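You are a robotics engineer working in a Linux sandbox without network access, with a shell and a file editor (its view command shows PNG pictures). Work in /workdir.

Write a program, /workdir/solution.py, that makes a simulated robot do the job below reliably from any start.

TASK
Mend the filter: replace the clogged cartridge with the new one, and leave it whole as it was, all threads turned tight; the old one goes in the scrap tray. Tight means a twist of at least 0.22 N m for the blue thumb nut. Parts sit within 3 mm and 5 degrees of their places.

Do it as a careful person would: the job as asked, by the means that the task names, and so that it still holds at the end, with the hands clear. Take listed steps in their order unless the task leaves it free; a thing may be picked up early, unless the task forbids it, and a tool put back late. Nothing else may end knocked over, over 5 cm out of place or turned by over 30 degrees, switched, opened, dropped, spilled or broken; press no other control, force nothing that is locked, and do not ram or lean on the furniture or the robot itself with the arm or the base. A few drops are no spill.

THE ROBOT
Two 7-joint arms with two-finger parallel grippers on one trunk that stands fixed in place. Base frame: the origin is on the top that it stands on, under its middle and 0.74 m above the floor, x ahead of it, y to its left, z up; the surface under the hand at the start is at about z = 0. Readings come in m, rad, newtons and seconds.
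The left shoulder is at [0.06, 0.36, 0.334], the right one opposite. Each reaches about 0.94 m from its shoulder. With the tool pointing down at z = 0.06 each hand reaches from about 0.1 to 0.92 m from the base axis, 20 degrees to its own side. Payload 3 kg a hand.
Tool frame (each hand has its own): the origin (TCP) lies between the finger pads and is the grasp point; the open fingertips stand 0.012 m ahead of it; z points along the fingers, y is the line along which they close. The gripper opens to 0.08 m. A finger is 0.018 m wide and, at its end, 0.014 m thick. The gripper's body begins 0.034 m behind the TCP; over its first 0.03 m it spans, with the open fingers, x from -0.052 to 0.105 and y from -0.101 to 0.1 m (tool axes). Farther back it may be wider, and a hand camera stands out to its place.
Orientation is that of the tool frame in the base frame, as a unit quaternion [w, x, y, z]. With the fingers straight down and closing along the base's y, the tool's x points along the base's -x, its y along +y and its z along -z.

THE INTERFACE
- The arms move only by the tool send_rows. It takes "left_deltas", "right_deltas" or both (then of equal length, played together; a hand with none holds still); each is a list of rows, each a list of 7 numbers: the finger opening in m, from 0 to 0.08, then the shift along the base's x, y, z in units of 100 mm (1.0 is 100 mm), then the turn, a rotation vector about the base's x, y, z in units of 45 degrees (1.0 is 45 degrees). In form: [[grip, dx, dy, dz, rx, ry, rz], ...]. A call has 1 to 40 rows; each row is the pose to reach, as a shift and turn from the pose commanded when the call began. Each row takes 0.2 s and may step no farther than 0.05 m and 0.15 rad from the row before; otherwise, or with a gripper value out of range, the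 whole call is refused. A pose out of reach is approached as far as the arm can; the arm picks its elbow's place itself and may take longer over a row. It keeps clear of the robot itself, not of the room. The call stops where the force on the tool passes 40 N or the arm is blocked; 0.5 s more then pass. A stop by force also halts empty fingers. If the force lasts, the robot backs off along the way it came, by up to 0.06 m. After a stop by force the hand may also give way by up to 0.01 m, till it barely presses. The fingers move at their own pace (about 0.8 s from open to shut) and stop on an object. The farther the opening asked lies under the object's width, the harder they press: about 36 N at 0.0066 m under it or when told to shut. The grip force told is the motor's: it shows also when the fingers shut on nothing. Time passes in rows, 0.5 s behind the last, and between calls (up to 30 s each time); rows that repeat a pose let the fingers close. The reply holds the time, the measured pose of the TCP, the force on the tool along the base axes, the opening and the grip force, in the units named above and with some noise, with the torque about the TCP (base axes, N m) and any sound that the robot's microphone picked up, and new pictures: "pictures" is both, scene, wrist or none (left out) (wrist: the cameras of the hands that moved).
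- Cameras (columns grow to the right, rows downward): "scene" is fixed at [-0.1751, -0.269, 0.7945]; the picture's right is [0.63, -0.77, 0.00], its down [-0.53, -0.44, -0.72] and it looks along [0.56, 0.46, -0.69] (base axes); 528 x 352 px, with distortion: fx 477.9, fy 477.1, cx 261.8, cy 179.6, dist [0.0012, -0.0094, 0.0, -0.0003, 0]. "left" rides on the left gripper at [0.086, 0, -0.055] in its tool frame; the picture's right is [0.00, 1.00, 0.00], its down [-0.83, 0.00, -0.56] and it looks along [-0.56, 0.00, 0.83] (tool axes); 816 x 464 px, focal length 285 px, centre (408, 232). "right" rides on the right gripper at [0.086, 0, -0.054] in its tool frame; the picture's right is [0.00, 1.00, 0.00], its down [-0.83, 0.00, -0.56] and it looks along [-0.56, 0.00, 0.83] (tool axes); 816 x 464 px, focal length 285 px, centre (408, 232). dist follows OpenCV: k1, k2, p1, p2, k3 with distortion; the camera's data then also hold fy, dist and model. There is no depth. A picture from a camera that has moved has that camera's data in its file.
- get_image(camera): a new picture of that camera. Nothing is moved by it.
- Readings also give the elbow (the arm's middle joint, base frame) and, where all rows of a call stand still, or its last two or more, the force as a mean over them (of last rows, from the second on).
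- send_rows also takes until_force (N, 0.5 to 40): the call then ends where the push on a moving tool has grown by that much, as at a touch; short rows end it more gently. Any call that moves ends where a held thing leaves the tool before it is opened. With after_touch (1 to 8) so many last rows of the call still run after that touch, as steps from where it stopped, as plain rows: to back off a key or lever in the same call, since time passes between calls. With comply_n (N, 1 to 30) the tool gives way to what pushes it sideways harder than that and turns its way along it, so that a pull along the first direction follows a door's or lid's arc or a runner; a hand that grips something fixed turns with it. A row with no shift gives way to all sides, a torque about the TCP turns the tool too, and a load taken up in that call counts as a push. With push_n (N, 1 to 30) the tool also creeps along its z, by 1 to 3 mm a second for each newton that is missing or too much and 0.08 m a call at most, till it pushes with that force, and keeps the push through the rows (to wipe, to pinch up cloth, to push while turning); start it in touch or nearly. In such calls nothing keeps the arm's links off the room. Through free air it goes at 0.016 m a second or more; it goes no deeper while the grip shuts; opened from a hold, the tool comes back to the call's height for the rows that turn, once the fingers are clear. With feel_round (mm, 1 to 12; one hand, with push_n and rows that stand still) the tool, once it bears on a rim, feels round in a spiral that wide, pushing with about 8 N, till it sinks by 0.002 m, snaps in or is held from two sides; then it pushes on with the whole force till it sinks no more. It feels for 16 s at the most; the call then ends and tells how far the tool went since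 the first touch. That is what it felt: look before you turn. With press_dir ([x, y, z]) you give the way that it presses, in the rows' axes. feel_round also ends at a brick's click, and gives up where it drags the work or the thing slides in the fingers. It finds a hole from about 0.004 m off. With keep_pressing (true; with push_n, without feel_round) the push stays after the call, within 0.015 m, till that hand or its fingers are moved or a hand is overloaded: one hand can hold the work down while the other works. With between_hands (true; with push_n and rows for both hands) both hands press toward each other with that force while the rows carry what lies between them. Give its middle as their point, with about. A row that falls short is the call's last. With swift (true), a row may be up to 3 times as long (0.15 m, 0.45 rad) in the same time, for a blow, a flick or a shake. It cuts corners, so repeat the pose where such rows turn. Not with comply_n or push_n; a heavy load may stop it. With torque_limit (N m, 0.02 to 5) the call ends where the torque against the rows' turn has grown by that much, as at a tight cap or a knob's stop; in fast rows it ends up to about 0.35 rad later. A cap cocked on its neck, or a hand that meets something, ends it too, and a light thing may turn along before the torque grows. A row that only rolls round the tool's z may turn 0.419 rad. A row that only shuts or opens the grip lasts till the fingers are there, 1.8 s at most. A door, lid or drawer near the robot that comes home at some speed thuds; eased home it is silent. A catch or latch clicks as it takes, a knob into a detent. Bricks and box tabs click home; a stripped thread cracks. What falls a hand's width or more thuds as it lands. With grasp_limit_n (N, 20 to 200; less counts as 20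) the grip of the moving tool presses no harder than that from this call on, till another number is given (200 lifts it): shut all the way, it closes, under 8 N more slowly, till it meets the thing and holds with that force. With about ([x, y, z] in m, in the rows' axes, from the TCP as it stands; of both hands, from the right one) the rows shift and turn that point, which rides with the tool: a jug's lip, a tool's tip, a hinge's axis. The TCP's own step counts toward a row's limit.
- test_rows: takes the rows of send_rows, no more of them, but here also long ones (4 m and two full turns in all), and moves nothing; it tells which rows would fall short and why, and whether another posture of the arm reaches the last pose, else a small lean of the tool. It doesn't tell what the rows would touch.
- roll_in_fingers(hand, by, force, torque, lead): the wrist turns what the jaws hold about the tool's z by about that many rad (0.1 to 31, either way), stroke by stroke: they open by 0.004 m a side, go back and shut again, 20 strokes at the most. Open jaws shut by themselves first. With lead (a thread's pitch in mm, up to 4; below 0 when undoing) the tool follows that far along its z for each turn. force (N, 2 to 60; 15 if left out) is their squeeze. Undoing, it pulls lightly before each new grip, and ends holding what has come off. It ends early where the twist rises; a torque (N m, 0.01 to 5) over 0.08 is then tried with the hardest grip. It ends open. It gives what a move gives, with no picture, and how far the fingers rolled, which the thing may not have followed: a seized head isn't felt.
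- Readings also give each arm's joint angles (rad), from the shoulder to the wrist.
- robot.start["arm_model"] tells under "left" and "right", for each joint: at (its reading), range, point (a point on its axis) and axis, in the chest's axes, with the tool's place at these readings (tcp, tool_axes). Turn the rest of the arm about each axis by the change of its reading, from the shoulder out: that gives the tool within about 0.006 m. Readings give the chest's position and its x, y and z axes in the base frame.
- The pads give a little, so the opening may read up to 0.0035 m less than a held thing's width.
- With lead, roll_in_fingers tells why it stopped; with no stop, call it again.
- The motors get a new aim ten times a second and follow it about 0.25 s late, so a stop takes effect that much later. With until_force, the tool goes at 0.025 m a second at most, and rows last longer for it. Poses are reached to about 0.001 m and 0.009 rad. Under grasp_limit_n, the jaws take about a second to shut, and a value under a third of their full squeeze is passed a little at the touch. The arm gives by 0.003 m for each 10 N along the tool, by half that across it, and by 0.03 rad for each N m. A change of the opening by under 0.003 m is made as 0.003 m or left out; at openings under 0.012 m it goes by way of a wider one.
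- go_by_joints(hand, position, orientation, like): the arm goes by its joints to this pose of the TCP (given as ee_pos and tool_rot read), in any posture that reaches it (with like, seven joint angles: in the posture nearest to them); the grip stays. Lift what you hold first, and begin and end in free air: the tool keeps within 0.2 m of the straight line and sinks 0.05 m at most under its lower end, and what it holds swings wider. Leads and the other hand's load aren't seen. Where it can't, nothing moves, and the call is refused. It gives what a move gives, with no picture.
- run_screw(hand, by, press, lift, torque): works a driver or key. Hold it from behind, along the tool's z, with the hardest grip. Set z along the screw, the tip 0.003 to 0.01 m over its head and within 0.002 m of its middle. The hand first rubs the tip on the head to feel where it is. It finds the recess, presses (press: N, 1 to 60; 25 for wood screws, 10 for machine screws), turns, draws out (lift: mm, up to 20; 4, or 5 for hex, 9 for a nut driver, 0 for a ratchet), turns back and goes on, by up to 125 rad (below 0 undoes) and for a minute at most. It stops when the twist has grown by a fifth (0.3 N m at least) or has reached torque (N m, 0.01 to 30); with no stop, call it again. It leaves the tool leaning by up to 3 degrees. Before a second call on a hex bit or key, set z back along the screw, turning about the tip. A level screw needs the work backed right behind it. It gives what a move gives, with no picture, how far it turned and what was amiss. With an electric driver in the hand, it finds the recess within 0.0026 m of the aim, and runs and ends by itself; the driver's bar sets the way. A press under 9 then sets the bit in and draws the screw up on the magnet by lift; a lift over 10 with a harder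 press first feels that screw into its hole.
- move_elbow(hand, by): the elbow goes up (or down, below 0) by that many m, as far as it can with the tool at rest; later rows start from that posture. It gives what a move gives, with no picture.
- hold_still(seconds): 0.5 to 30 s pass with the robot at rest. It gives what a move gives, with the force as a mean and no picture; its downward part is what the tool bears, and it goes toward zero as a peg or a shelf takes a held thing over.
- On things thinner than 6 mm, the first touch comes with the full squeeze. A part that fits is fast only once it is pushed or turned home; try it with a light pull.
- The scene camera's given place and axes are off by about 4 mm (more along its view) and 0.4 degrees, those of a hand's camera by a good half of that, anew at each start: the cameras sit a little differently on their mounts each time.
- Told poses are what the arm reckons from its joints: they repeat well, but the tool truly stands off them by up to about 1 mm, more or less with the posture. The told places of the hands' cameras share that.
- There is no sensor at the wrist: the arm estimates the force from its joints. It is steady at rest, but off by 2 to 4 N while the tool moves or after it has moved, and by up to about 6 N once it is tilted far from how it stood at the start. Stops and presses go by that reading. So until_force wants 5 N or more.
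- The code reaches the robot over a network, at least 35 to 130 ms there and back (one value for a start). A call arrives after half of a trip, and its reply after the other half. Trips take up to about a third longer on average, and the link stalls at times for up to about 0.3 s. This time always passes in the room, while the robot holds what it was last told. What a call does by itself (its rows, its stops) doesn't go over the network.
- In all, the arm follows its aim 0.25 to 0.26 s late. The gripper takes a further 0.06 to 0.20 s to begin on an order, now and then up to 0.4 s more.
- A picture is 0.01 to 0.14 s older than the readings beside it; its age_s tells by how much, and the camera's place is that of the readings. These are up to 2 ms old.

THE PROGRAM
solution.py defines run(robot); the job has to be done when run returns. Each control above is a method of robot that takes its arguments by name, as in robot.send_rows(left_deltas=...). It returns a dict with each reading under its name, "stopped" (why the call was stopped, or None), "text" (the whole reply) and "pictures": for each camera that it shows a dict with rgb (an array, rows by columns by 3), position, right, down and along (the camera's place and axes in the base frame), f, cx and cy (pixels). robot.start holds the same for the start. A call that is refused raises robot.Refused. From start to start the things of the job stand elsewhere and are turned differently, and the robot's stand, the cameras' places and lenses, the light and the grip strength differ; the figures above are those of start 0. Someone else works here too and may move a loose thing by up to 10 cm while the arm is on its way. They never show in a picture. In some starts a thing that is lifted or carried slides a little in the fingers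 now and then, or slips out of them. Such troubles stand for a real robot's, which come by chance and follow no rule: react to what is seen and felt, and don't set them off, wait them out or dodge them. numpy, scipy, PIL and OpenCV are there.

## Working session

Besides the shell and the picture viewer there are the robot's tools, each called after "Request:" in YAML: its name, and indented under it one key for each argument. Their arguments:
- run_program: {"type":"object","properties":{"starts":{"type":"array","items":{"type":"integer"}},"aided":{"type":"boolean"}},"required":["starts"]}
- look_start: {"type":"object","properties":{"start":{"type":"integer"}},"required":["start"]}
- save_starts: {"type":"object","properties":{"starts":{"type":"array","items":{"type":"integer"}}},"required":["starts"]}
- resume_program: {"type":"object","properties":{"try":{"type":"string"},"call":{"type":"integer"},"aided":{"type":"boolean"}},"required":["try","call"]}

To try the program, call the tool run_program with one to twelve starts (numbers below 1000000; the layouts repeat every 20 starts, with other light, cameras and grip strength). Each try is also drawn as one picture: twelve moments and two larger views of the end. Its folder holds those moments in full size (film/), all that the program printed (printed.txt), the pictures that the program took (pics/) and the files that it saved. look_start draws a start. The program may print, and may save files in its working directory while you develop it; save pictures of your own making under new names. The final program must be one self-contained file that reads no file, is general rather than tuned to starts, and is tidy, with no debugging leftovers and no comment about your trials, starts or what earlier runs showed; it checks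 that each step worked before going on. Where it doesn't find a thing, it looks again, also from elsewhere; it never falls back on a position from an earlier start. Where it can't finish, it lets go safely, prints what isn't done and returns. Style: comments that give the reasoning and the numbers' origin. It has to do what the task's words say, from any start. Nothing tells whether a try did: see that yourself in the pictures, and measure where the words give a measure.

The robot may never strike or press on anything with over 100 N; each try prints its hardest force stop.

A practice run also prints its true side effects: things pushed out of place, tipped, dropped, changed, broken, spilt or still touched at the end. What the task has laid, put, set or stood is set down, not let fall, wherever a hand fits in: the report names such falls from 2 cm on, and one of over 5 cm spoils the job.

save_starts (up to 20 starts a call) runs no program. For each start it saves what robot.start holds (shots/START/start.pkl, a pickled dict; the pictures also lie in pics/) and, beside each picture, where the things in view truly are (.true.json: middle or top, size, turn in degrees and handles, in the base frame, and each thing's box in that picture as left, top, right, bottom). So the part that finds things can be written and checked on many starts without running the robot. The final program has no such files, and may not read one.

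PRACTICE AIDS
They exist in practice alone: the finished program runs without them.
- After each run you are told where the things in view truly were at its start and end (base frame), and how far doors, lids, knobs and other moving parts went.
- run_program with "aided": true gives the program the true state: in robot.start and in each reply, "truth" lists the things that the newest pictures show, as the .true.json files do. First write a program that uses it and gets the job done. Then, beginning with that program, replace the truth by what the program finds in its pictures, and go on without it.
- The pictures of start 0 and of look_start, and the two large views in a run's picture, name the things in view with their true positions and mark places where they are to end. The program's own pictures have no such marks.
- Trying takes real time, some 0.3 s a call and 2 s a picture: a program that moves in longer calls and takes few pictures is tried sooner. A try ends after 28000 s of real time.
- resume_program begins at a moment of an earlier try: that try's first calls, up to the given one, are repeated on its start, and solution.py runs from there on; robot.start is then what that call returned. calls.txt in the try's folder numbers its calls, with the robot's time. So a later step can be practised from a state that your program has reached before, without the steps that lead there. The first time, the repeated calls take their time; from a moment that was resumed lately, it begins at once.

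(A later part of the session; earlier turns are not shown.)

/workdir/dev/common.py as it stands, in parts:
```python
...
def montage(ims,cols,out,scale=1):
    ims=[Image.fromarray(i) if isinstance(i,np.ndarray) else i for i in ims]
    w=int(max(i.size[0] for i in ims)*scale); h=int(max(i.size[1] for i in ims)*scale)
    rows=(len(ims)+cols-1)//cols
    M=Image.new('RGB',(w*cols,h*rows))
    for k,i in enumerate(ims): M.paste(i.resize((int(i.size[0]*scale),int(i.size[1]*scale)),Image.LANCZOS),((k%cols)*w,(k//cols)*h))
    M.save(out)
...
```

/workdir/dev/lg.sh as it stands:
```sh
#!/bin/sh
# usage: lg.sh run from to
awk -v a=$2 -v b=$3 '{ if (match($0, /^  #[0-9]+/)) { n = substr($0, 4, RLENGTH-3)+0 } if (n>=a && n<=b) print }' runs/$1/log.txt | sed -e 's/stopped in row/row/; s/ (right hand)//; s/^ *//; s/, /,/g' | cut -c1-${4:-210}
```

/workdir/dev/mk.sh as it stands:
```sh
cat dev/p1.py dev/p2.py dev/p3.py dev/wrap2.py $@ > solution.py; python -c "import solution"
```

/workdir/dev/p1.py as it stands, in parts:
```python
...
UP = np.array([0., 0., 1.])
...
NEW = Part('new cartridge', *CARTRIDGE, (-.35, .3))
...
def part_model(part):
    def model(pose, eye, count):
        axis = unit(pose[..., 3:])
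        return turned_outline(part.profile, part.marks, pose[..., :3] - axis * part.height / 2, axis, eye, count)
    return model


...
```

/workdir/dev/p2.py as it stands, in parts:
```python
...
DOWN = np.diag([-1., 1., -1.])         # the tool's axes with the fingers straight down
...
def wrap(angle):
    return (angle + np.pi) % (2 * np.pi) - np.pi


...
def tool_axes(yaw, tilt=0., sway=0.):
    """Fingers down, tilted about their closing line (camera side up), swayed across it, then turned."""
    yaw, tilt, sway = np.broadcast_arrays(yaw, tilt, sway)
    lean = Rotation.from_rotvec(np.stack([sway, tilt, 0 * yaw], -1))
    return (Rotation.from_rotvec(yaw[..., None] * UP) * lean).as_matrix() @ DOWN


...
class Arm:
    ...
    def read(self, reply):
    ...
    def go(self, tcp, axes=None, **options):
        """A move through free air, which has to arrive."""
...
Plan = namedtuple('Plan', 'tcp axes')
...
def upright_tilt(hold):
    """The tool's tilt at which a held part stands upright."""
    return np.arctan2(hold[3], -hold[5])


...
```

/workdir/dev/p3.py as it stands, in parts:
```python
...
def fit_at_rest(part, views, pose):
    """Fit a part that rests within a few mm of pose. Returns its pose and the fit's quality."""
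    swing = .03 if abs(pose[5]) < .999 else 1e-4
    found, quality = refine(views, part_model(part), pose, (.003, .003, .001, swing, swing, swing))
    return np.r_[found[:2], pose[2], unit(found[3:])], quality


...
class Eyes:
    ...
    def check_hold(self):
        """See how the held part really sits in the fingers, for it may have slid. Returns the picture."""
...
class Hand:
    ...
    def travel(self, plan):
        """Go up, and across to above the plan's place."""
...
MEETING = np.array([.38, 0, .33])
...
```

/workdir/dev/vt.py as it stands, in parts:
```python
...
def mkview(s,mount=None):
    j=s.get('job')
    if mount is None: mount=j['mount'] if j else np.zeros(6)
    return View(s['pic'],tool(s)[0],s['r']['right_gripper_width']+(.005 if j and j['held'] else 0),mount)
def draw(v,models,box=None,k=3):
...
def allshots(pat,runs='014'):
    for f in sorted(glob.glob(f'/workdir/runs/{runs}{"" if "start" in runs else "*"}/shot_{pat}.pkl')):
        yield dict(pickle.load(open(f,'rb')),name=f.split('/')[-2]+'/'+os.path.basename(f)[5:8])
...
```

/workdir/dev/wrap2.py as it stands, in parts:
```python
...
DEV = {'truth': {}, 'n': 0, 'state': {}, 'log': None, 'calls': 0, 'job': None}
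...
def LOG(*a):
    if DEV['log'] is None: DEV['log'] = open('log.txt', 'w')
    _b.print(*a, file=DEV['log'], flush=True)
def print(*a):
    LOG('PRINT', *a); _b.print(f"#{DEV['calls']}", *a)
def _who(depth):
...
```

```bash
        self.look_over(part)

    def bring_within_grip(self, part, uses):
        """No grip of a part serves these uses. Stand it up, turn it over, lay it elsewhere or clear round it."""
        uses = [*uses, self.can_set_down(part), is_upturned, self.can_set_down(part, LYING)]
        if grasp := self.choose_grasp(part, uses):
            self.pick(part, *grasp)
            return self.turn_over() if is_upturned(grasp[1]) else self.set_down()
        for other in self.bench.loose_parts():
            freed = other is not part and self.choose_grasp(part, uses, without=[other])
            grasp = freed and self.choose_grasp(other, [self.can_set_down(other, UPRIGHT), self.can_set_down(other, LYING)])
            if grasp:
                self.pick(other, *grasp)
                return self.set_down(keep_clear=[footprint(freed[0])])
        raise Lost(f'{part.name} cannot be gripped')

    def turn_over(self):
        """Hand the upturned part to the left hand, which takes it by its top and stands it on the board."""
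        hand, helper, part = self.hand, self.helper, self.hand.part
        # The part's top points to the left. The right fingers close from above and below it,
        # the left ones from before and behind, so they pass each other.
        axes = tool_axes(0., 0., np.pi / 2) @ DOWN @ tool_axes(0., wrap(upright_tilt(hand.hold) + np.pi))
        hand.travel(Plan(MEETING, DOWN))
        hand.arm.go(MEETING, axes, rest=1)
        self.eyes.check_hold()
        pose, axes = hand.pose(), tool_axes(np.pi / 2, np.pi / 2)
        tcp = pose[:3] + (part.height / 2 - part.depth) * pose[3:]
        helper.arm.go(np.array([.44, .36, MEETING[2]]))
        helper.arm.grip = gape(part)
        helper.arm.go(tcp + .08 * pose[3:], axes)
        helper.arm.go(tcp, step=.005, until_force=10)
        helper.grip(part, in_tool(pose, helper.arm.tcp, helper.arm.axes))
        hand.let_go()
        self.helper_sets_down()

    def helper_sets_down(self):
        hand, helper, part = self.hand, self.helper, self.helper.part
        if np.linalg.norm(hand.arm.tcp - helper.arm.tcp) < .15:
            hand.arm.go(hand.arm.aim - [0, .1, 0], step=.02)
        hand.arm.go(WAITING['right'], DOWN)
        helper.arm.go(np.r_[helper.arm.aim[:2], MEETING[2]], DOWN)
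        plan = placement(self.bench, part, helper.hold, side='left')
        if plan is None:
            raise Setback(f'there is no room for the {part.name}')
        helper.travel(plan)
        helper.touch_down(plan)
        self.missing[part] = helper.let_go()
        self.park_helper()

    # ------------------------------------------------------------ taking the filter apart
    def take_off(self, part):
        """Take the top part off the rod and stand it on the board."""
        if part is OLD:
            return self.scrap()
        if part is NUT:
            self.unscrew()
        elif grasp := self.choose_grasp(part, [self.can_set_down(part)]):
            self.pick(part, *grasp)
        else:
            raise Lost(f'{part.name} cannot be gripped')
        # The tall dome must leave the hand room to set the flat plate down.
        spot = PLATE in self.bench.stack and placement(self.bench, PLATE, np.r_[0, 0, PLATE.height / 2, -UP])
        self.set_down(keep_clear=[footprint(spot)] if part is DOME and spot else ())

    def scrap(self):
        self.eyes.find_tray(self.eyes.look_at(self.bench.tray, .26))
        uses = [self.can_set_down(OLD, stance, True) for stance in (UPRIGHT, LYING)]
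        grasp = self.choose_grasp(OLD, uses)
        if grasp is None:
            return self.bring_within_grip(OLD, uses)
        self.pick(OLD, *grasp)
        self.set_down()

    def inspect(self, part, yaw=0.):
        """See how a part sits on the rod. Returns how far it is above its seat."""
        bench, eyes = self.bench, self.eyes
        view = eyes.look_at(bench.head, .215, yaw)
        eyes.find_head(view)
        pose = eyes.on_rod(part, view)
        if pose is None:
            self.missing[part] = bench.take(part)
            raise Setback(f'the {part.name} is not on the rod')
        bench.poses[part] = pose
        return pose[2] - part.height / 2 - part.seat

    def reach_nut(self, wrist):
        """Bring the open fingers round the nut on the rod, with the wrist at that angle.
        Returns how far the nut is above its seat."""
        arm, bench = self.arm, self.bench
        gap = self.inspect(NUT, bearing(bench.head) - wrist)
        tcp = np.r_[bench.head[:2], NUT.seat + gap + NUT.height - NUT.depth]
        arm.go(np.r_[tcp[:2], arm.aim[2]])
        arm.roll(arm.wrist - wrist)
        arm.jaws(.05)
        arm.lower_exactly(tcp)
        if track(NUT, self.eyes.look(), bench.poses[NUT]) is None:
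            raise Setback('the thumb nut is no longer where it was')
        return gap

    def unscrew(self):
        """Undo the nut stroke by stroke, following its thread, and lift it off once it is free."""
        hand, arm = self.hand, self.arm
        foot = NUT.seat + self.reach_nut(WRIST_STOPS[1] - .28)
        for _ in range(12):
            arm.jaws(0.)
            arm.roll(STROKE, STROKE_RISE)
            foot += STROKE_RISE
            if foot > THREAD_START - .0007:
                # While the thread holds, the arm gives to a pull of 4 mm: that takes 13 N,
                # and the filter weighs 18 N.
                before = arm.tcp[2]
                arm.rise(arm.aim[2] + .004, rest=1)
                if arm.tcp[2] - before > .0022 and arm.force[2] > -8:
                    hand.grip(NUT, np.r_[0, 0, NUT.height / 2 - NUT.depth, -UP])
                    self.bench.take(NUT)
                    return hand.rise_clear()
                arm.rise(arm.aim[2] - .004)
            arm.jaws(.046)
            arm.roll(-STROKE)
        raise Setback('the thumb nut does not come off')

    # ------------------------------------------------------------ building it up again
    def put_on(self, part):
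        grasp = self.choose_grasp(part, [fits_over_rod])
        if grasp is None:
            return self.bring_within_grip(part, [fits_over_rod])
        self.pick(part, *grasp)
        if not (self.thread_on() or self.thread_on()):
            raise Setback(f'the {part.name} does not go down the rod')
        self.bench.stack.append(part)
        self.bench.poses[part] = np.r_[self.hand.let_go()[:3], UP]

    def thread_on(self):
        """Lower the held part over the rod. Returns whether it got all the way down."""
        hand, arm, bench, part = self.hand, self.arm, self.bench, self.hand.part
        seat = THREAD_START if part is NUT else part.seat

        def on_rod(foot, yaw):
            return hand.carrying(np.r_[bench.head[:2], foot], yaw)

        room = bench.room(*on_rod(seat, YAWS), gape(part), bench.obstacles(at_rod=True))
        yaw = YAWS[np.argmax(np.minimum(room, AMPLE_ROOM) - .004 * np.abs(YAWS))]
        hand.travel(on_rod(seat, yaw))
        place, quality = refine([self.eyes.check_hold()], self.eyes.head_as_seen(), bench.head, (.002, .002, .02))
        if quality < SEEN or not fits_over_rod(hand.hold):
            raise Setback(f'the filter has moved, or the {part.name} has turned in the fingers')
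        bench.move_head(place)
        # The tight places: the rod's tip for the flat parts, the last 25 mm for the long ones.
        long = part.height > .05
        arm.go(*on_rod(ROD_TOP + .012, yaw), step=.005)
        arm.lower_exactly(on_rod(seat + .028 if long else ROD_TOP + .003, yaw).tcp)
        if self.sink(seat) < .0015:
            return True
        self.eyes.check_hold()    # a part that has slid in the fingers only seems to be caught
        return self.peck(seat) if long else self.feel(seat)

    def sink(self, seat):
        """Go down gently to the touch. Returns how far the held part's foot is still above its seat."""
        gap = self.hand.foot_height() - seat
        self.arm.move(self.arm.aim - (gap + .004) * UP, step=.0015, until_force=6)
        return self.hand.foot_height() - seat

    def feel(self, seat):
        """A flat part feels round for the rod's tip and the step under its thread, which catch it
        10 mm or more above its seat."""
        for _ in range(4):
            if self.hand.foot_height() - seat < .005:
                return True
            self.arm.send(np.zeros((3, 3)), np.zeros((3, 3)), push_n=6, feel_round=3, press_dir=[0, 0, -1])
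            self.sink(seat)
        return False

    def peck(self, seat):
        """A long part would swing in the fingers if it were rubbed round. It is lifted off
        where it catches, and tried again a little to the side."""
        hand, arm, part = self.hand, self.arm, self.hand.part
        shifts = np.vstack([radius * plan_axes(np.arange(count) * 2 * np.pi / count)[0]
                            for radius, count in ((.0011, 6), (.0022, 9))])
        gap = hand.foot_height() - seat
        for _ in range(3):    # the dome can catch at the rod's tip, the cup's rim and the rod's step
            if gap < .0015:
                return True
            caught, start = gap, Plan(arm.aim + .002 * UP, arm.aim_axes)
            # At the cup's rim the dome's top is on the rod already: only its foot may go sideways.
            at_rim = part is DOME and .004 < gap < .012
            top = in_base(hand.hold, *start)[:3] + part.height / 2 * UP
            for shift in shifts:
                swing = Rotation.from_rotvec(np.cross(shift, UP) / part.height * at_rim).as_matrix()
                arm.go(arm.aim + .002 * UP)
                arm.go(top + swing @ (start.tcp - top) if at_rim else start.tcp + shift, swing @ start.axes)
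                gap = self.sink(seat)
                if gap < max(caught - .0015, .0015):
                    break
            else:
                break
        return gap < .0035    # so near its seat, the look that follows decides

    def finish(self, part):
        """Make sure that the part on top of the rod sits right; the nut is screwed tight first."""
        if part is NUT:
            self.screw_down()
        gap = self.inspect(part)
        if gap > .002:
            print(f'The {part.name} sits {gap * 1000:.1f} mm too high, so it comes off again.')
            self.sound -= part is NUT    # the dome under it is in doubt too
        return gap <= .002

    def screw_down(self):
        arm, wound_back = self.arm, WRIST_STOPS[0] + .3
        gap = self.reach_nut(wound_back)
        seated = arm.aim - gap * UP
        for _ in range(16):
            arm.jaws(0.)
            # The torque stop comes late in fast strokes, so the last 2.8 mm are turned at half speed.
            pace, limit = (.41, .5) if gap > .0028 else (.2, .3)
            sinking, wrist = STROKE_RISE * (gap > -.0005), arm.wrist
            stopped = arm.roll(-STROKE, -sinking, pace, torque_limit=limit)
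            gap -= sinking * (arm.wrist - wrist) / STROKE
            arm.jaws(.046)
            if stopped:
                arm.go(seated + gap * UP, tool_axes(tool_angles(arm.axes)[0]))
                if self.tighten():
                    return
            arm.roll(arm.wrist - wound_back)
        raise Setback('the thumb nut does not draw tight')

    def tighten(self):
        """A moving arm's torque reading is rough, so the twist is tried in small steps, each read at
        rest: from that reading, and from the tool's lag behind its aim, which is 0.03 rad for each N m."""
        arm, twists = self.arm, [0]
        arm.roll(arm.wrist + 1.)
        arm.jaws(0.)
        while len(twists) < 14 and min(twists[-2:]) < TIGHT and twists[-1] < .65:
            arm.roll(-np.radians(4))
            lag = Rotation.from_matrix(arm.axes @ arm.aim_axes.T).as_rotvec()[2]
            twists.append((lag / .03 + arm.torque[2]) / 2)
        arm.jaws(.046)
        if twists[-1] >= TIGHT:
            print(f'The thumb nut is tight, at about {twists[-1]:.2f} N m.')
        return twists[-1] >= TIGHT

    def leave(self, hand):
        """End with an empty hand, clear of the work. A part that is still held is set down first,
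        if need be wherever it first bears."""
        arm = hand.arm
        hand.note_loss()
        if hand.part:
            with suppress(Setback):
                self.set_down() if hand is self.hand else self.helper_sets_down()
        if hand.part:
            with suppress(Setback):
                arm.move(arm.aim * [1, 1, 0], step=.005, until_force=6)
            hand.let_go()
        if arm.grip == 0:
            arm.jaws(arm.opening + .012)
        arm.rise(max(arm.aim[2], .3), step=.02)


def is_upturned(hold):
    return hold[5] > .7


def run(robot):
    job, done = Job(robot), False
    try:
        done = job.run()
    except Lost as why:
        print(f'The {why}.')
    for hand in (job.helper, job.hand):
        try:
            job.leave(hand)
        except Setback as why:
            print(f'The {hand.arm.side} hand could not get clear: {why}.')
    if done:
        print('The filter is mended, and the clogged cartridge is in the tray.')
    else:
        undone = [f'fitting the {part.name}' for part in WHOLE[job.sound:]]
        undone += [] if job.bench.in_tray(OLD) else ['scrapping the clogged cartridge']
        print('Not done:', ', '.join(undone))
E
python - <<'E'
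s=open('/workdir/dev/p1.py').read()
s=s.replace("from collections import namedtuple\nfrom copy import copy\n","from collections import namedtuple\nfrom contextlib import suppress\nfrom copy import copy\nfrom itertools import chain\n")
open('/workdir/dev/p1.py','w').write(s)
s=open('/workdir/dev/vt.py').read()
s=s.replace("View(s['pic'],*tool(s),s['r']","View(s['pic'],tool(s)[0],s['r']")
open('/workdir/dev/vt.py','w').write(s)
E
cat > dev/t1.py <<'E'
import sys,time; sys.path.insert(0,'dev')
from vt import *
class FR:
    def __init__(s): s.start=start(0)
for s in range(20):
    T=truth(s); J=Job(FR()); b=J.bench; t=T['scrap tray']; b.tray=place(t,90)
    b.board=np.r_[b.tray[:2]-.225*plan_axes(b.tray[2])[1][:2],b.tray[2]]; b.move_head(place(T['filter head'],90)); b.poses[NEW]=np.r_[T['new cartridge']['centre'],UP]
    t0=time.time(); out=[]
    a=lambda p:'%d/%d'%tuple(np.round(np.degrees(tool_angles(p.axes))[:2]))
    f=lambda p:None if p is None else '(%.2f,%.2f %s)'%(*p.tcp[:2],a(p))
    for part in (NUT,DOME,PLATE,OLD):
        if part is NUT: hold=np.r_[0,0,NUT.height/2-NUT.depth,-UP]; g=None
        else: g,hold=J.choose_grasp(part,[J.can_set_down(part,UPRIGHT,part is OLD)])
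        b.take(part); J.hand.part,J.hand.hold=part,hold
        spot = PLATE in b.stack and placement(b, PLATE, np.r_[0, 0, PLATE.height / 2, -UP])
        p,_=J.choose_spot([footprint(spot)] if part is DOME and spot else ()); b.poses[part]=b.resting(part,in_base(hold,*p)); out.append((a(g) if g else '')+f(p))
    out.append('|')
    for part in (NEW,PLATE,DOME,NUT):
        g,hold=J.choose_grasp(part,[fits_over_rod]); b.take(part); J.hand.part,J.hand.hold=part,hold
        room = b.room(*J.hand.carrying(np.r_[b.head[:2],part.seat],YAWS), gape(part), b.obstacles(at_rod=True))
        k=np.argmax(np.minimum(room, AMPLE_ROOM) - .004 * np.abs(YAWS))
        out.append(f'{a(g)}>{np.degrees(YAWS[k]):.0f}[{room[k]*1000:.0f}]'); b.stack.append(part); b.move_head(b.head)
    print(s,np.round(b.head[:2],2),*out,round(time.time()-t0,1),flush=True)
E
python dev/t1.py
```

```text
0 [0.29 0.21] (0.23,0.07 30/0) 0/0(0.38,0.07 15/0) 0/0(0.23,-0.03 -15/0) 0/38(0.32,0.46 -135/38) | -30/38>0[28] 0/0>0[58] 15/0>0[54] 30/0>0[77] 2.5
1 [0.4  0.08] (0.27,0.08 0/0) 0/0(0.41,-0.09 0/0) 0/0(0.27,-0.03 0/0) 0/38(0.36,0.28 -15/38) | -45/38>0[56] 0/0>0[74] 0/0>0[69] 0/0>0[93] 2.5
2 [ 0.33 -0.08] (0.27,0.10 45/0) 0/0(0.35,0.08 0/0) 0/0(0.45,-0.11 -180/0) 0/38(0.36,0.22 15/38) | 0/38>0[47] -180/0>0[74] 0/0>0[69] 45/0>0[93] 2.1
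3 [0.41 0.19] (0.28,0.16 0/0) 0/0(0.42,0.05 0/0) 0/0(0.30,0.05 0/0) 0/38(0.37,0.40 -120/38) | -30/38>0[44] 0/0>0[74] 0/0>0[69] 0/0>0[93] 2.7
4 [0.31 0.07] (0.43,0.06 -180/0) 0/0(0.44,0.14 15/0) 0/0(0.45,-0.05 -15/0) 0/38(0.36,0.27 135/38) | 0/38>0[50] -15/0>0[74] 15/0>0[69] -180/0>0[93] 2.2
5 [0.37 0.02] (0.33,-0.17 0/0) 0/0(0.28,0.09 0/0) 0/0(0.41,-0.10 105/0) 0/38(0.37,0.20 0/38) | 0/38>0[55] 105/0>0[63] -15/0>0[69] 0/0>0[93] 1.8
6 [0.39 0.  ] (0.27,-0.00 0/0) 0/0(0.40,-0.15 0/0) 0/0(0.28,-0.11 0/0) 0/38(0.35,0.21 0/38) | -30/38>0[54] 0/0>0[74] 0/0>0[69] 0/0>0[93] 1.7
7 [0.34 0.01] (0.28,-0.08 45/0) 0/0(0.46,0.08 -135/0) 0/0(0.36,-0.14 75/0) 0/38(0.37,0.20 105/38) | 0/38>0[32] 60/0>0[74] -135/0>0[69] 45/0>0[93] 2.3
8 [0.37 0.02] (0.27,0.08 -15/0) 0/0(0.42,-0.13 0/0) 0/0(0.26,0.15 60/0) 0/38(0.35,0.28 0/38) | -60/38>0[34] 60/0>0[74] 0/0>0[69] -15/0>0[93] 1.9
9 [0.32 0.07] (0.28,-0.08 45/0) 0/0(0.45,0.16 15/0) 0/0(0.31,-0.15 -30/0) 0/38(0.36,0.28 135/38) | 0/38>0[49] -30/0>0[74] 15/0>0[69] 45/0>0[93] 2.6
10 [0.33 0.05] (0.47,-0.04 -15/0) 0/0(0.29,-0.09 -15/0) 0/0(0.43,0.03 165/0) 0/38(0.37,0.27 0/38) | -15/38>0[56] 165/0>0[74] -15/0>0[69] -15/0>0[93] 2.1
11 [0.31 0.01] (0.43,-0.14 -45/0) 0/0(0.46,0.05 15/0) 0/0(0.31,-0.15 105/0) 0/38(0.37,0.20 15/38) | 0/38>0[56] 75/0>0[74] 15/0>0[69] -30/0>0[93] 2.1
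12 [ 0.38 -0.08] (0.27,0.01 -15/0) 0/0(0.45,0.06 0/0) 0/0(0.28,-0.11 15/0) 0/38(0.36,0.19 30/38) | 0/38>0[32] 15/0>0[74] 0/0>0[69] -15/0>0[93] 1.5
13 [ 0.33 -0.11] (0.39,-0.31 15/0) 0/0(0.38,0.04 0/0) 0/0(0.27,0.03 -15/0) 0/38(0.35,0.18 30/38) | 0/38>0[34] -15/0>0[74] 0/0>0[69] 15/0>0[93] 1.9
14 [ 0.35 -0.02] (0.44,-0.09 165/0) 0/0(0.33,-0.18 0/0) 0/0(0.28,0.12 0/0) 0/38(0.37,0.22 0/38) | 0/38>0[56] 0/0>0[74] 0/0>0[69] 165/0>0[93] 1.7
15 [ 0.35 -0.06] (0.26,0.03 -15/0) 0/0(0.44,0.09 0/0) 0/0(0.26,0.11 45/0) 0/38(0.36,0.22 105/38) | 0/38>0[38] 45/0>0[74] 0/0>0[69] -15/0>0[93] 1.6
16 [0.36 0.14] (0.23,0.13 -15/0) 0/0(0.24,0.05 0/0) 0/0(0.36,-0.10 135/0) 0/38(0.32,0.41 -165/38) | -15/38>0[56] 15/0>0[74] 0/0>0[69] -15/0>0[93] 2.3
17 [0.4  0.07] (0.28,0.07 0/0) 0/0(0.41,-0.08 0/0) 0/0(0.29,-0.05 0/0) 0/38(0.35,0.30 -15/38) | -15/38>0[49] 0/0>0[74] 0/0>0[69] 0/0>0[93] 2.5
18 [0.36 0.08] (0.26,-0.04 30/0) 0/0(0.41,-0.12 0/0) 0/0(0.28,-0.11 -30/0) 0/38(0.37,0.28 -15/38) | -60/38>0[56] -30/0>0[74] 0/0>0[69] 30/0>0[93] 2.0
19 [0.33 0.  ] (0.35,-0.20 0/0) 0/0(0.40,0.14 -15/0) 0/0(0.27,0.16 0/0) 0/38(0.36,0.28 135/38) | 0/38>0[26] 0/0>0[74] -15/0>0[69] 0/0>0[93] 2.2
```

```bash
cd /workdir && python - <<'E'
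s=open('dev/p3.py').read()
s=s.replace('''        # The part's top points to the left. The right fingers close from above and below it,
        # the left ones from before and behind, so they pass each other.
        axes = tool_axes(0., 0., np.pi / 2) @ DOWN @ tool_axes(0., wrap(upright_tilt(hand.hold) + np.pi))
        hand.travel(Plan(MEETING, DOWN))
        hand.arm.go(MEETING, axes, rest=1)
        self.eyes.check_hold()
''','''        hand.travel(Plan(MEETING, DOWN))
        self.eyes.check_hold()
        # The part's top is turned to the left. The right fingers close from above and below it,
        # the left ones from before and behind, so they pass each other.
        upturning = tool_axes(0., wrap(upright_tilt(hand.hold) + np.pi))
        hand.arm.go(MEETING, Rotation.from_rotvec([np.pi / 2, 0, 0]).as_matrix() @ upturning, rest=1)
''')
open('dev/p3.py','w').write(s)
s=open('dev/wrap2.py').read()
s=s.replace('''    LOG('PRINT', *a); _b.print(f"#{DEV['calls']}", *a)''','''    LOG('PRINT', *a); t = ' '.join(map(str, a)); DEV.setdefault('said', []).append(t[:40])
    if DEV['said'].count(t[:40]) <= 3: _b.print(f"#{DEV['calls']}", t.split('; the commanded')[0])''')
open('dev/wrap2.py','w').write(s)
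E
sh dev/mk.sh
```

```text
(no output)
```

Request:
run_program:
  starts: [0,12]
  aided: true

```text
start 0: the program ran to its end; ended at 701 s after 420 calls; force stops 0; side effects: none; picture: runs/015_start0/film.png
truly, at the start (base frame, m): filter head middle [0.294, 0.206, 0.092], turned -81.0 degrees; new cartridge middle [0.319, -0.058, 0.048], turned 34.0 degrees; pressure plate middle [0.294, 0.206, 0.143], turned -81.0 degrees; filter dome middle [0.294, 0.206, 0.108], turned -81.0 degrees; blue thumb nut middle [0.294, 0.206, 0.164], turned -81.0 degrees; clogged cartridge middle [0.294, 0.206, 0.098], turned -81.0 degrees; scrap tray top [0.321, 0.455, 0.013], turned 90.0 degrees; scrap tray middle [0.321, 0.455, 0.024], turned -90.0 degrees; filter board middle [0.321, 0.23, 0.005], turned -90.0 degrees; filter leaflet middle [0.59, 0.04, 0.133], turned -90.0 degrees
truly, at the end (base frame, m): filter head middle [0.295, 0.206, 0.092], turned -81.0 degrees; new cartridge middle [0.295, 0.207, 0.098], turned 79.0 degrees; pressure plate middle [0.295, 0.207, 0.143], turned -97.0 degrees; filter dome middle [0.295, 0.207, 0.107], turned -81.0 degrees; blue thumb nut middle [0.295, 0.206, 0.164], turned -135.0 degrees; clogged cartridge middle [0.321, 0.455, 0.052], turned 144.0 degrees; scrap tray top [0.321, 0.455, 0.013], turned 90.0 degrees; filter board middle [0.321, 0.23, 0.005], turned -90.0 degrees; scrap tray middle [0.321, 0.455, 0.024], turned -90.0 degrees; folded orange t-shirt middle [0.301, 0.89, 0.031], turned -89.0 degrees; folded orange t-shirt middle [0.311, 0.894, 0.01], turned -91.0 degrees; black peg middle [0.557, 0.84, 0.008], turned -82.0 degrees; teal peg middle [0.557, 0.905, 0.008], turned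 -96.0 degrees
#152 Setback: the new cartridge is no longer where it was.
#195 The new cartridge sits 2.4 mm too high, so it comes off again.
#237 The new cartridge sits 2.2 mm too high, so it comes off again.
#411 The thumb nut is tight, at about 0.52 N m.
#420 The filter is mended, and the clogged cartridge is in the tray.
t=701 real=1068 calls=420

start 12: the program ran to its end; ended at 517 s after 305 calls; force stops 0; side effects: none; picture: runs/015_start12/film.png
truly, at the start (base frame, m): filter head middle [0.38, -0.084, 0.092], turned -85.0 degrees; new cartridge middle [0.44, -0.275, 0.048], turned 111.0 degrees; pressure plate middle [0.38, -0.084, 0.143], turned -85.0 degrees; filter dome middle [0.38, -0.084, 0.108], turned -85.0 degrees; blue thumb nut middle [0.38, -0.084, 0.164], turned -85.0 degrees; clogged cartridge middle [0.38, -0.084, 0.098], turned -85.0 degrees; scrap tray top [0.359, 0.188, 0.013], turned 93.0 degrees; filter leaflet middle [0.638, -0.297, 0.133], turned -89.0 degrees; scrap tray middle [0.359, 0.188, 0.024], turned -87.0 degrees
truly, at the end (base frame, m): filter head middle [0.38, -0.083, 0.092], turned -85.0 degrees; new cartridge middle [0.38, -0.083, 0.098], turned 111.0 degrees; pressure plate middle [0.38, -0.083, 0.143], turned -101.0 degrees; filter dome middle [0.38, -0.083, 0.107], turned -85.0 degrees; blue thumb nut middle [0.38, -0.083, 0.164], turned -107.0 degrees; clogged cartridge middle [0.357, 0.185, 0.052], turned -40.0 degrees; scrap tray top [0.359, 0.188, 0.013], turned 93.0 degrees; scrap tray middle [0.359, 0.188, 0.024], turned -87.0 degrees; folded orange t-shirt middle [0.351, 0.64, 0.031], turned -89.0 degrees; folded orange t-shirt middle [0.361, 0.644, 0.01], turned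 -91.0 degrees; filter board middle [0.37, -0.037, 0.005], turned -87.0 degrees; peg tin middle [0.606, 0.75, 0.028], turned 90.0 degrees; white wash basket middle [0.101, 0.675, 0.04], turned -90.0 degrees; teal peg middle [0.607, 0.655, 0.008], turned -96.0 degrees; black peg middle [0.607, 0.59, 0.008], turned -82.0 degrees
#296 The thumb nut is tight, at about 0.62 N m.
#305 The filter is mended, and the clogged cartridge is in the tray.
t=517 real=844 calls=305
```

```bash
cd /workdir; sh dev/lg.sh 015_start0 118 240 215 | grep -v "jaws<\|go<rise\|^#[0-9]* shot [0-9]* [a-z_<]*$"
```

```text
#118 t=212/345 r go<travel<look_at<look_over p=[227.0,-34.1,210.5] F=[2.3,-1.9,1.3] Tz=-0.3 w=0.0795 q4=2.79 q7=0.89
fit fit_at_rest<track<look_over q=0.89 x=[227.3,-33.7,15.4] [-0.0,-0.0,1.0] d=[0.6,0.0,0.4]
#120 t=215/348 r go<travel<look_at<scrap p=[278.5,326.1,259.7] F=[0.5,-0.8,1.3] Tz=-0.2 w=0.0795 q4=1.38 q7=0.19
fit find_flat<find_tray<scrap q=0.65 x=[320.0,455.1,4.7] [] d=[0.6,-0.4,6.5]
#122 t=218/351 r go<travel<look_at<pick p=[294.8,206.2,210.0] F=[1.3,-2.2,0.9] Tz=-0.28 w=0.0795 q4=1.96 q7=1.29
fit fit_at_rest<track<sight q=0.57 x=[294.3,206.6,98.2] [-0.0,-0.0,1.0] d=[-0.3,0.3,0.2]
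#124 t=220/353 r go<travel<pick<scrap p=[294.9,206.2,204.0] F=[2.1,-2.6,0.4] Tz=-0.42 w=0.0795 q4=1.68 q7=0.94
#126 t=223/355 r go<lower<pick<scrap p=[294.8,205.9,176.1] F=[3.5,-1.7,2.8] Tz=-0.26 w=0.0625 q4=1.69 q7=0.92
fit fit_at_rest<track<sight q=0.65 x=[295.0,206.3,98.4] [-0.0,-0.0,1.0] d=[0.6,-0.3,0.4]
#128 t=225/358 r go<lower<pick<scrap p=[294.6,206.4,135.7] F=[3.3,-1.3,3.6] Tz=-0.3 w=0.0625 q4=1.69 q7=0.90
fit fit_at_rest<track<sight q=0.55 x=[294.6,206.4,98.4] [-0.0,-0.0,1.0] d=[0.3,-0.2,0.4]
#133 t=232/371 r go<travel<set_down<scrap p=[269.1,223.5,266.0] F=[0.6,-1.8,2.4] Tz=-0.28 w=0.04 q4=1.88 q7=1.32 || old=[0.292,0.224,0.236] tilt 38 yaw -83.0
#134 t=236/378 r go<travel<set_down<scrap p=[269.3,223.3,265.7] F=[1.3,-2.0,1.3] Tz=-0.21 w=0.04 q4=1.87 q7=-0.61 || old=[0.259,0.244,0.236] tilt 38 yaw 33.0
#135 t=240/384 r go<travel<set_down<scrap p=[268.9,223.3,265.5] F=[2.4,-2.4,0.9] Tz=-0.16 w=0.04 q4=1.85 q7=-2.38 || old=[0.253,0.207,0.235] tilt 38 yaw 142.0
#136 t=242/388 r go<travel<set_down<scrap p=[320.6,454.3,265.5] F=[-0.2,-0.9,2.1] Tz=-0.33 w=0.04 q4=1.12 q7=-2.07 || old=[0.321,0.454,0.228] tilt 0 yaw 144.0
best check_hold<set_down<scrap q=0.60 x=[0.5,0.1,-0.1] [-0.008] d=[0.5,0.1,-0.1]
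best check_hold<set_down<scrap q=0.61 x=[0.9,0.4,-0.2] [-0.007] d=[0.9,0.4,-0.2]
best check_hold<set_down<scrap q=0.61 x=[1.4,-0.5,-0.1] [-0.133] d=[-0.6,-0.5,-0.1]
fit find_flat<find_tray<set_down q=0.50 x=[321.9,454.8,3.1] [] d=[1.9,-0.3,-1.6]
#138 t=244/391 r go<travel<set_down<scrap p=[320.1,455.1,266.4] F=[-0.5,-1.8,0.9] Tz=-0.37 w=0.04 q4=1.12 q7=-2.08
#139 t=251/403 r touch_down<set_down<scrap<take_off p=[319.8,455.1,102.1] F=[0.5,-0.9,0.9] Tz=-0.28 w=0.04 q4=1.04 q7=-1.92 || old=[0.32,0.455,0.064] tilt 0 yaw 144.0
#140 t=253/409 r touch_down<set_down<scrap<take_off p=[321.0,455.3,89.9] F=[1.0,-1.8,1.1] Tz=-0.24 w=0.04 q4=1.02 q7=-1.91 row 10: the force on the tool changed by as much as was asked || old=[0.321,0.455,0.052] til
#143 t=258/414 r go<travel<look_at<look_over p=[249.1,229.4,210.0] F=[2.1,-2.8,1.2] Tz=-0.21 w=0.0799 q4=1.90 q7=-2.31
#144 t=263/419 r go<travel<look_at<look_over p=[249.4,230.2,209.9] F=[0.0,-0.9,1.2] Tz=-0.24 w=0.0799 q4=1.92 q7=0.16
#145 t=265/420 r go<travel<look_at<look_over p=[279.7,325.2,209.5] F=[1.6,-2.0,2.0] Tz=-0.09 w=0.0799 q4=1.43 q7=0.17
fit fit_at_rest<track<look_over q=0.53 x=[321.7,456.2,52.3] [-0.0,-0.0,1.0] d=[1.2,1.3,0.3]
#147 t=269/423 r go<travel<look_at<pick p=[319.5,-58.0,209.4] F=[1.8,-1.9,1.2] Tz=-0.18 w=0.0799 q4=2.70 q7=1.31
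fit fit_at_rest<track<sight q=0.77 x=[319.1,-57.8,48.6] [0.0,-0.0,1.0] d=[-0.1,-0.1,0.6]
#149 t=271/426 r go<travel<pick<put_on p=[319.5,-57.6,204.3] F=[3.0,-0.7,3.0] Tz=-0.31 w=0.0799 q4=2.54 q7=0.71
#151 t=276/430 r go<lower<pick<put_on p=[319.6,-58.6,125.6] F=[2.9,-1.3,3.0] Tz=-0.24 w=0.0629 q4=2.54 q7=0.56 || new=[0.373,-0.044,0.048] tilt 0 yaw 35.0
fit fit_at_rest<track<sight q=0.03 x=[318.9,-57.1,48.0] [-0.0,-0.0,1.0] d=[-0.2,0.7,-0.0]
PRINT Setback: the new cartridge is no longer where it was.
#154 t=279/434 r go<travel<look_at<take_stock p=[294.4,206.2,260.1] F=[1.4,-2.0,2.4] Tz=-0.26 w=0.0799 q4=1.92 q7=1.23
fit find_flat<find_head<take_stock q=0.79 x=[294.5,206.7,155.2] [] d=[-0.1,0.5,1.5]
#156 t=282/436 r go<travel<look_at<take_stock p=[280.6,325.0,259.9] F=[1.6,-1.2,1.2] Tz=-0.17 w=0.0799 q4=1.38 q7=0.12
fit find_flat<find_tray<take_stock q=0.56 x=[324.1,455.0,4.6] [] d=[2.2,0.2,1.5]
#158 t=286/440 r go<travel<look_at<look_over p=[319.1,-58.1,210.2] F=[1.4,-1.2,0.0] Tz=-0.09 w=0.0799 q4=2.71 q7=0.80
fit fit_at_rest<track<look_over q=0.08 x=[320.2,-57.1,48.1] [-0.0,-0.0,1.0] d=[1.1,0.7,0.1]
#160 t=288/442 r go<travel<look_at<look_over p=[225.4,73.0,210.0] F=[1.8,-2.7,1.6] Tz=-0.16 w=0.0799 q4=2.50 q7=1.17
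fit fit_at_rest<track<look_over q=0.70 x=[225.5,73.9,17.1] [-0.0,-0.0,1.0] d=[0.0,0.1,0.1]
#162 t=290/444 r go<travel<look_at<look_over p=[382.5,74.4,210.3] F=[1.3,-2.1,0.2] Tz=-0.22 w=0.0799 q4=2.24 q7=0.97
fit fit_at_rest<track<look_over q=0.53 x=[381.7,74.9,57.2] [-0.0,-0.0,1.0] d=[-0.3,0.1,-0.3]
#164 t=292/446 r go<travel<look_at<look_over p=[228.0,-34.8,209.8] F=[1.3,-2.3,2.5] Tz=-0.22 w=0.0799 q4=2.80 q7=0.96
fit fit_at_rest<track<look_over q=0.90 x=[227.2,-33.7,15.3] [-0.0,-0.0,1.0] d=[-0.2,0.0,0.3]
#166 t=295/448 r go<travel<look_at<look_over p=[280.2,325.2,208.9] F=[2.3,-1.6,2.2] Tz=-0.26 w=0.0799 q4=1.43 q7=0.15
fit fit_at_rest<track<look_over q=0.55 x=[321.6,456.1,52.0] [-0.0,-0.0,1.0] d=[-0.1,-0.1,-0.0]
#168 t=298/451 r go<travel<look_at<lookouts p=[319.2,-58.9,259.5] F=[0.9,-0.6,1.4] Tz=-0.21 w=0.0799 q4=2.65 q7=0.76
#170 t=301/455 r go<travel<look_at<confirm p=[373.0,-44.8,209.6] F=[1.4,-2.6,-0.1] Tz=-0.06 w=0.0799 q4=2.56 q7=0.76
#172 t=305/459 r go<travel<look_at<confirm p=[372.8,-44.5,210.1] F=[1.7,-0.8,0.7] Tz=-0.19 w=0.0799 q4=2.56 q7=-0.93
fit confirm<search<find_missing q=0.70 x=[372.5,-44.2,49.0] [0.007,-0.007,1.0] d=[-0.1,-0.2,-1.4]
fit fit_at_rest<confirm<search q=0.70 x=[372.8,-44.3,48.8] [0.0,-0.0,1.0] d=[0.3,-0.1,0.8]
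#174 t=309/465 r go<travel<look_at<pick p=[373.3,-44.2,210.0] F=[0.4,-2.0,0.1] Tz=-0.18 w=0.0799 q4=2.56 q7=1.27
fit fit_at_rest<track<sight q=0.79 x=[372.6,-43.8,48.6] [0.0,-0.0,1.0] d=[-0.1,0.5,0.6]
#176 t=312/467 r go<travel<pick<put_on p=[373.3,-43.9,203.9] F=[4.6,-1.0,2.6] Tz=-0.19 w=0.0799 q4=2.37 q7=0.70
#178 t=316/470 r go<lower<pick<put_on p=[373.1,-44.2,126.0] F=[4.4,-0.8,1.8] Tz=-0.18 w=0.0629 q4=2.37 q7=0.61
fit fit_at_rest<track<sight q=0.87 x=[372.8,-44.1,49.4] [0.0,-0.0,1.0] d=[0.2,-0.3,1.4]
#180 t=319/472 r go<lower<pick<put_on p=[373.1,-44.0,85.9] F=[3.2,-0.1,1.4] Tz=-0.12 w=0.0629 q4=2.35 q7=0.55
fit fit_at_rest<track<sight q=0.81 x=[372.7,-44.2,49.3] [0.0,-0.0,1.0] d=[0.1,-0.3,1.3]
#185 t=326/484 r go<travel<thread_on<put_on p=[294.5,206.8,265.7] F=[3.4,-4.0,2.6] Tz=-0.39 w=0.04 q4=1.63 q7=0.92 || new=[0.294,0.207,0.228] tilt 0 yaw 65.0
best check_hold<thread_on<put_on q=0.71 x=[-0.8,0.1,-0.1] [0.004] d=[-0.8,0.1,-0.1]
best check_hold<thread_on<put_on q=0.73 x=[-1.2,-0.1,-0.1] [0.003] d=[-1.2,-0.1,-0.1]
best check_hold<thread_on<put_on q=0.73 x=[-1.3,-0.1,-0.1] [0.005] d=[-1.3,-0.1,-0.1]
fit thread_on<put_on q=0.89 x=[295.1,206.6,154.5] [] d=[0.6,-0.1,-0.7]
#187 t=327/486 r go<thread_on<put_on p=[295.5,205.8,261.9] F=[3.8,-1.2,1.9] Tz=-0.14 w=0.04 q4=1.63 q7=0.92 || new=[0.295,0.206,0.224] tilt 0 yaw 65.0
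#188 t=332/492 r go<lower<lower_exactly<thread_on p=[295.4,206.2,170.7] F=[3.2,0.0,2.3] Tz=-0.1 w=0.04 q4=1.68 q7=0.84 || new=[0.295,0.206,0.133] tilt 0 yaw 65.0
#189 t=333/494 r go<lower_exactly<thread_on<put_on p=[295.4,206.3,166.7] F=[3.0,-1.7,2.2] Tz=-0.38 w=0.04 q4=1.68 q7=0.84 || new=[0.295,0.206,0.129] tilt 0 yaw 65.0
#190 t=334/495 r go<lower_exactly<thread_on<put_on p=[295.1,206.8,162.9] F=[2.6,-1.6,1.1] Tz=-0.16 w=0.04 q4=1.68 q7=0.84 || new=[0.295,0.207,0.125] tilt 1 yaw 65.0
#191 t=339/502 r sink<thread_on<put_on p=[295.5,207.2,136.2] F=[1.5,-0.8,2.8] Tz=-0.25 w=0.04 q4=1.68 q7=0.83 row 21: the force on the tool changed by as much as was asked || new=[0.295,0.207,0.098] tilt 1 yaw 65.0
#194 t=343/506 r go<travel<look_at<inspect p=[295.4,207.0,215.3] F=[2.7,-2.4,0.7] Tz=-0.14 w=0.0799 q4=1.95 q7=1.23
fit find_flat<find_head<inspect q=0.64 x=[294.6,206.6,156.3] [] d=[-0.5,-0.0,1.8]
best on_rod<inspect<finish q=0.73 x=[294.1,206.6,100.4] [-0.0,0.0,1.0] d=[-0.6,0.0,1.4]
PRINT The new cartridge sits 2.4 mm too high,so it comes off again.
#196 t=345/508 r go<travel<look_at<pick p=[294.7,206.5,209.9] F=[0.9,-1.1,0.9] Tz=-0.06 w=0.0799 q4=1.95 q7=1.23
fit fit_at_rest<track<sight q=0.72 x=[293.9,206.7,100.4] [-0.0,-0.0,1.0] d=[-0.1,0.0,-0.0]
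#198 t=347/511 r go<travel<pick<take_off p=[294.2,207.4,204.3] F=[2.6,-1.5,2.3] Tz=-0.24 w=0.0799 q4=1.67 q7=0.87
#200 t=350/513 r go<lower<pick<take_off p=[293.4,206.8,178.1] F=[3.0,-1.5,2.3] Tz=-0.18 w=0.0629 q4=1.68 q7=0.85
fit fit_at_rest<track<sight q=0.85 x=[295.1,206.7,99.8] [-0.0,-0.0,1.0] d=[1.2,0.0,-0.6]
#202 t=352/515 r go<lower<pick<take_off p=[294.1,206.8,138.1] F=[4.7,-2.0,2.9] Tz=-0.3 w=0.0629 q4=1.68 q7=0.83
fit fit_at_rest<track<sight q=0.77 x=[295.4,206.6,99.5] [-0.0,-0.0,1.0] d=[1.5,-0.1,-0.9]
#207 t=359/527 r go<travel<set_down<take_off p=[404.9,242.9,265.4] F=[2.4,-0.8,1.7] Tz=-0.28 w=0.04 q4=0.99 q7=0.95 || new=[0.406,0.243,0.225] tilt 0 yaw 65.0
best check_hold<set_down<take_off q=0.72 x=[0.5,0.1,-0.1] [0.001] d=[0.5,0.1,-0.1]
best check_hold<set_down<take_off q=0.75 x=[1.2,0.3,-0.1] [0.002] d=[1.2,0.3,-0.1]
best check_hold<set_down<take_off q=0.76 x=[1.6,0.5,-0.1] [0.005] d=[-0.4,0.5,-0.1]
#209 t=360/529 r go<travel<set_down<take_off p=[404.9,242.9,265.7] F=[2.5,-0.8,1.8] Tz=-0.29 w=0.04 q4=0.99 q7=0.95
#210 t=368/539 r touch_down<set_down<take_off p=[404.8,243.0,97.1] F=[3.4,-0.9,1.7] Tz=-0.26 w=0.04 q4=1.09 q7=0.84 || new=[0.406,0.243,0.057] tilt 0 yaw 65.0
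#211 t=370/542 r touch_down<set_down<take_off p=[405.2,243.0,87.9] F=[2.0,-2.6,4.0] Tz=-0.35 w=0.04 q4=1.07 q7=0.83 row 7: the force on the tool changed by as much as was asked || new=[0.406,0.243,0.048] tilt 0 yaw 
#214 t=374/546 r go<travel<look_at<look_over p=[406.9,243.2,210.2] F=[1.3,-1.4,0.7] Tz=-0.03 w=0.0799 q4=1.57 q7=1.09
fit fit_at_rest<track<look_over q=0.80 x=[406.3,243.1,48.6] [0.0,-0.0,1.0] d=[-0.1,0.2,0.6]
#216 t=376/548 r go<travel<look_at<pick p=[406.6,243.6,210.1] F=[1.6,-0.9,0.0] Tz=-0.07 w=0.0799 q4=1.57 q7=1.34
fit fit_at_rest<track<sight q=0.82 x=[406.3,243.2,48.8] [0.0,-0.0,1.0] d=[0.0,0.1,0.8]
#218 t=378/550 r go<travel<pick<put_on p=[406.6,243.8,203.9] F=[2.8,-2.1,1.9] Tz=-0.28 w=0.0799 q4=1.31 q7=1.04
#220 t=383/553 r go<lower<pick<put_on p=[406.7,243.2,126.0] F=[3.9,-1.4,1.9] Tz=-0.18 w=0.0629 q4=1.32 q7=0.99
fit fit_at_rest<track<sight q=0.86 x=[406.7,243.3,49.5] [0.0,-0.0,1.0] d=[0.4,0.0,1.5]
#222 t=385/556 r go<lower<pick<put_on p=[407.3,243.8,86.3] F=[1.8,-1.8,1.3] Tz=-0.37 w=0.0629 q4=1.30 q7=0.96
fit fit_at_rest<track<sight q=0.80 x=[406.7,243.2,49.2] [0.0,-0.0,1.0] d=[0.3,0.0,1.2]
#227 t=392/569 r go<travel<thread_on<put_on p=[295.7,206.0,266.3] F=[4.1,-0.7,0.0] Tz=-0.21 w=0.0396 q4=1.62 q7=0.94 || new=[0.295,0.206,0.228] tilt 0 yaw 80.0
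best check_hold<thread_on<put_on q=0.69 x=[-1.0,0.2,0.0] [0.003] d=[-1.0,0.2,0.0]
best check_hold<thread_on<put_on q=0.71 x=[-1.4,-0.0,-0.0] [0.002] d=[-1.4,-0.0,-0.0]
best check_hold<thread_on<put_on q=0.70 x=[-1.6,-0.1,0.0] [0.003] d=[0.4,-0.1,0.0]
fit thread_on<put_on q=0.89 x=[295.5,206.5,154.4] [] d=[0.9,-0.1,-1.8]
#229 t=393/571 r go<thread_on<put_on p=[296.4,207.0,262.7] F=[3.5,-1.4,2.0] Tz=-0.18 w=0.0396 q4=1.63 q7=0.93 || new=[0.296,0.207,0.224] tilt 1 yaw 80.0
#230 t=397/577 r go<lower<lower_exactly<thread_on p=[296.0,206.8,171.4] F=[4.8,-1.3,2.9] Tz=-0.36 w=0.0396 q4=1.69 q7=0.87 || new=[0.296,0.207,0.133] tilt 1 yaw 80.0
#231 t=398/579 r go<lower_exactly<thread_on<put_on p=[295.8,206.6,167.5] F=[2.2,-0.4,2.5] Tz=-0.3 w=0.0396 q4=1.69 q7=0.87 || new=[0.296,0.207,0.129] tilt 1 yaw 80.0
#232 t=400/580 r go<lower_exactly<thread_on<put_on p=[295.6,206.6,163.5] F=[4.0,-1.2,2.9] Tz=-0.25 w=0.0396 q4=1.68 q7=0.86 || new=[0.295,0.207,0.125] tilt 0 yaw 80.0
#233 t=404/589 r sink<thread_on<put_on p=[295.8,206.7,136.2] F=[4.0,-2.1,2.3] Tz=-0.26 w=0.0396 q4=1.68 q7=0.84 row 22: the force on the tool changed by as much as was asked || new=[0.295,0.207,0.098] tilt 0 yaw 80.
#236 t=409/592 r go<travel<look_at<inspect p=[295.7,207.1,215.3] F=[1.3,-2.1,1.1] Tz=-0.18 w=0.0795 q4=1.95 q7=1.24
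fit find_flat<find_head<inspect q=0.65 x=[294.6,206.5,154.3] [] d=[-1.0,-0.0,-0.2]
best on_rod<inspect<finish q=0.74 x=[294.1,206.7,100.2] [0.0,0.0,1.0] d=[-0.5,0.1,0.2]
PRINT The new cartridge sits 2.2 mm too high,so it comes off again.
#238 t=410/594 r go<travel<look_at<pick p=[294.4,206.4,209.8] F=[0.8,-0.9,2.3] Tz=-0.25 w=0.0795 q4=1.95 q7=1.24
fit fit_at_rest<track<sight q=0.73 x=[293.5,206.7,100.6] [0.0,-0.0,1.0] d=[-0.6,0.1,0.4]
#240 t=412/596 r go<travel<pick<take_off p=[293.3,207.0,204.2] F=[3.0,-1.2,1.7] Tz=-0.37 w=0.0795 q4=1.67 q7=0.88
```

```bash
cd /workdir && ls runs/015_start0/*.pkl | grep -n "inspect\|pick-put\|sight" | head -30; cat > dev/h7.py <<'E'
import sys; sys.path.insert(0,'dev')
from vt import *
S=[s for s in allshots('*','015_start0')]
ims=[]
for s in S:
    if s['call'] in (175,179,195,237):
        v=mkview(s); c=np.array(s['truth']['new']['centre']); print(s['call'],c)
        p=np.r_[fit_at_rest(NEW,[v],np.r_[c,UP])[0]]
        ims.append(draw(v,[part_model(NEW)(p,v.eye,24)],k=5))
montage(ims,4,'dev/a.png')
E
python dev/h7.py
```

```text
10:runs/015_start0/shot_010_look_at-inspect-reach_nut.pkl
30:runs/015_start0/shot_030_look_at-pick-put_on.pkl
31:runs/015_start0/shot_031_pick-put_on.pkl
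42:runs/015_start0/shot_042_look_at-pick-put_on.pkl
43:runs/015_start0/shot_043_pick-put_on.pkl
44:runs/015_start0/shot_044_pick-put_on.pkl
46:runs/015_start0/shot_046_look_at-inspect-finish.pkl
52:runs/015_start0/shot_052_look_at-pick-put_on.pkl
53:runs/015_start0/shot_053_pick-put_on.pkl
54:runs/015_start0/shot_054_pick-put_on.pkl
56:runs/015_start0/shot_056_look_at-inspect-finish.pkl
62:runs/015_start0/shot_062_look_at-pick-put_on.pkl
63:runs/015_start0/shot_063_pick-put_on.pkl
64:runs/015_start0/shot_064_pick-put_on.pkl
66:runs/015_start0/shot_066_look_at-inspect-finish.pkl
67:runs/015_start0/shot_067_look_at-pick-put_on.pkl
68:runs/015_start0/shot_068_pick-put_on.pkl
69:runs/015_start0/shot_069_pick-put_on.pkl
71:runs/015_start0/shot_071_look_at-inspect-finish.pkl
72:runs/015_start0/shot_072_look_at-pick-put_on.pkl
73:runs/015_start0/shot_073_pick-put_on.pkl
74:runs/015_start0/shot_074_pick-put_on.pkl
76:runs/015_start0/shot_076_look_at-inspect-finish.pkl
77:runs/015_start0/shot_077_look_at-pick-put_on.pkl
78:runs/015_start0/shot_078_pick-put_on.pkl
79:runs/015_start0/shot_079_pick-put_on.pkl
81:runs/015_start0/shot_081_look_at-inspect-reach_nut.pkl
83:runs/015_start0/shot_083_look_at-inspect-finish.pkl
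175 [ 0.373 -0.044  0.048]
179 [ 0.373 -0.044  0.048]
195 [0.295 0.206 0.098]
237 [0.295 0.207 0.098]
```

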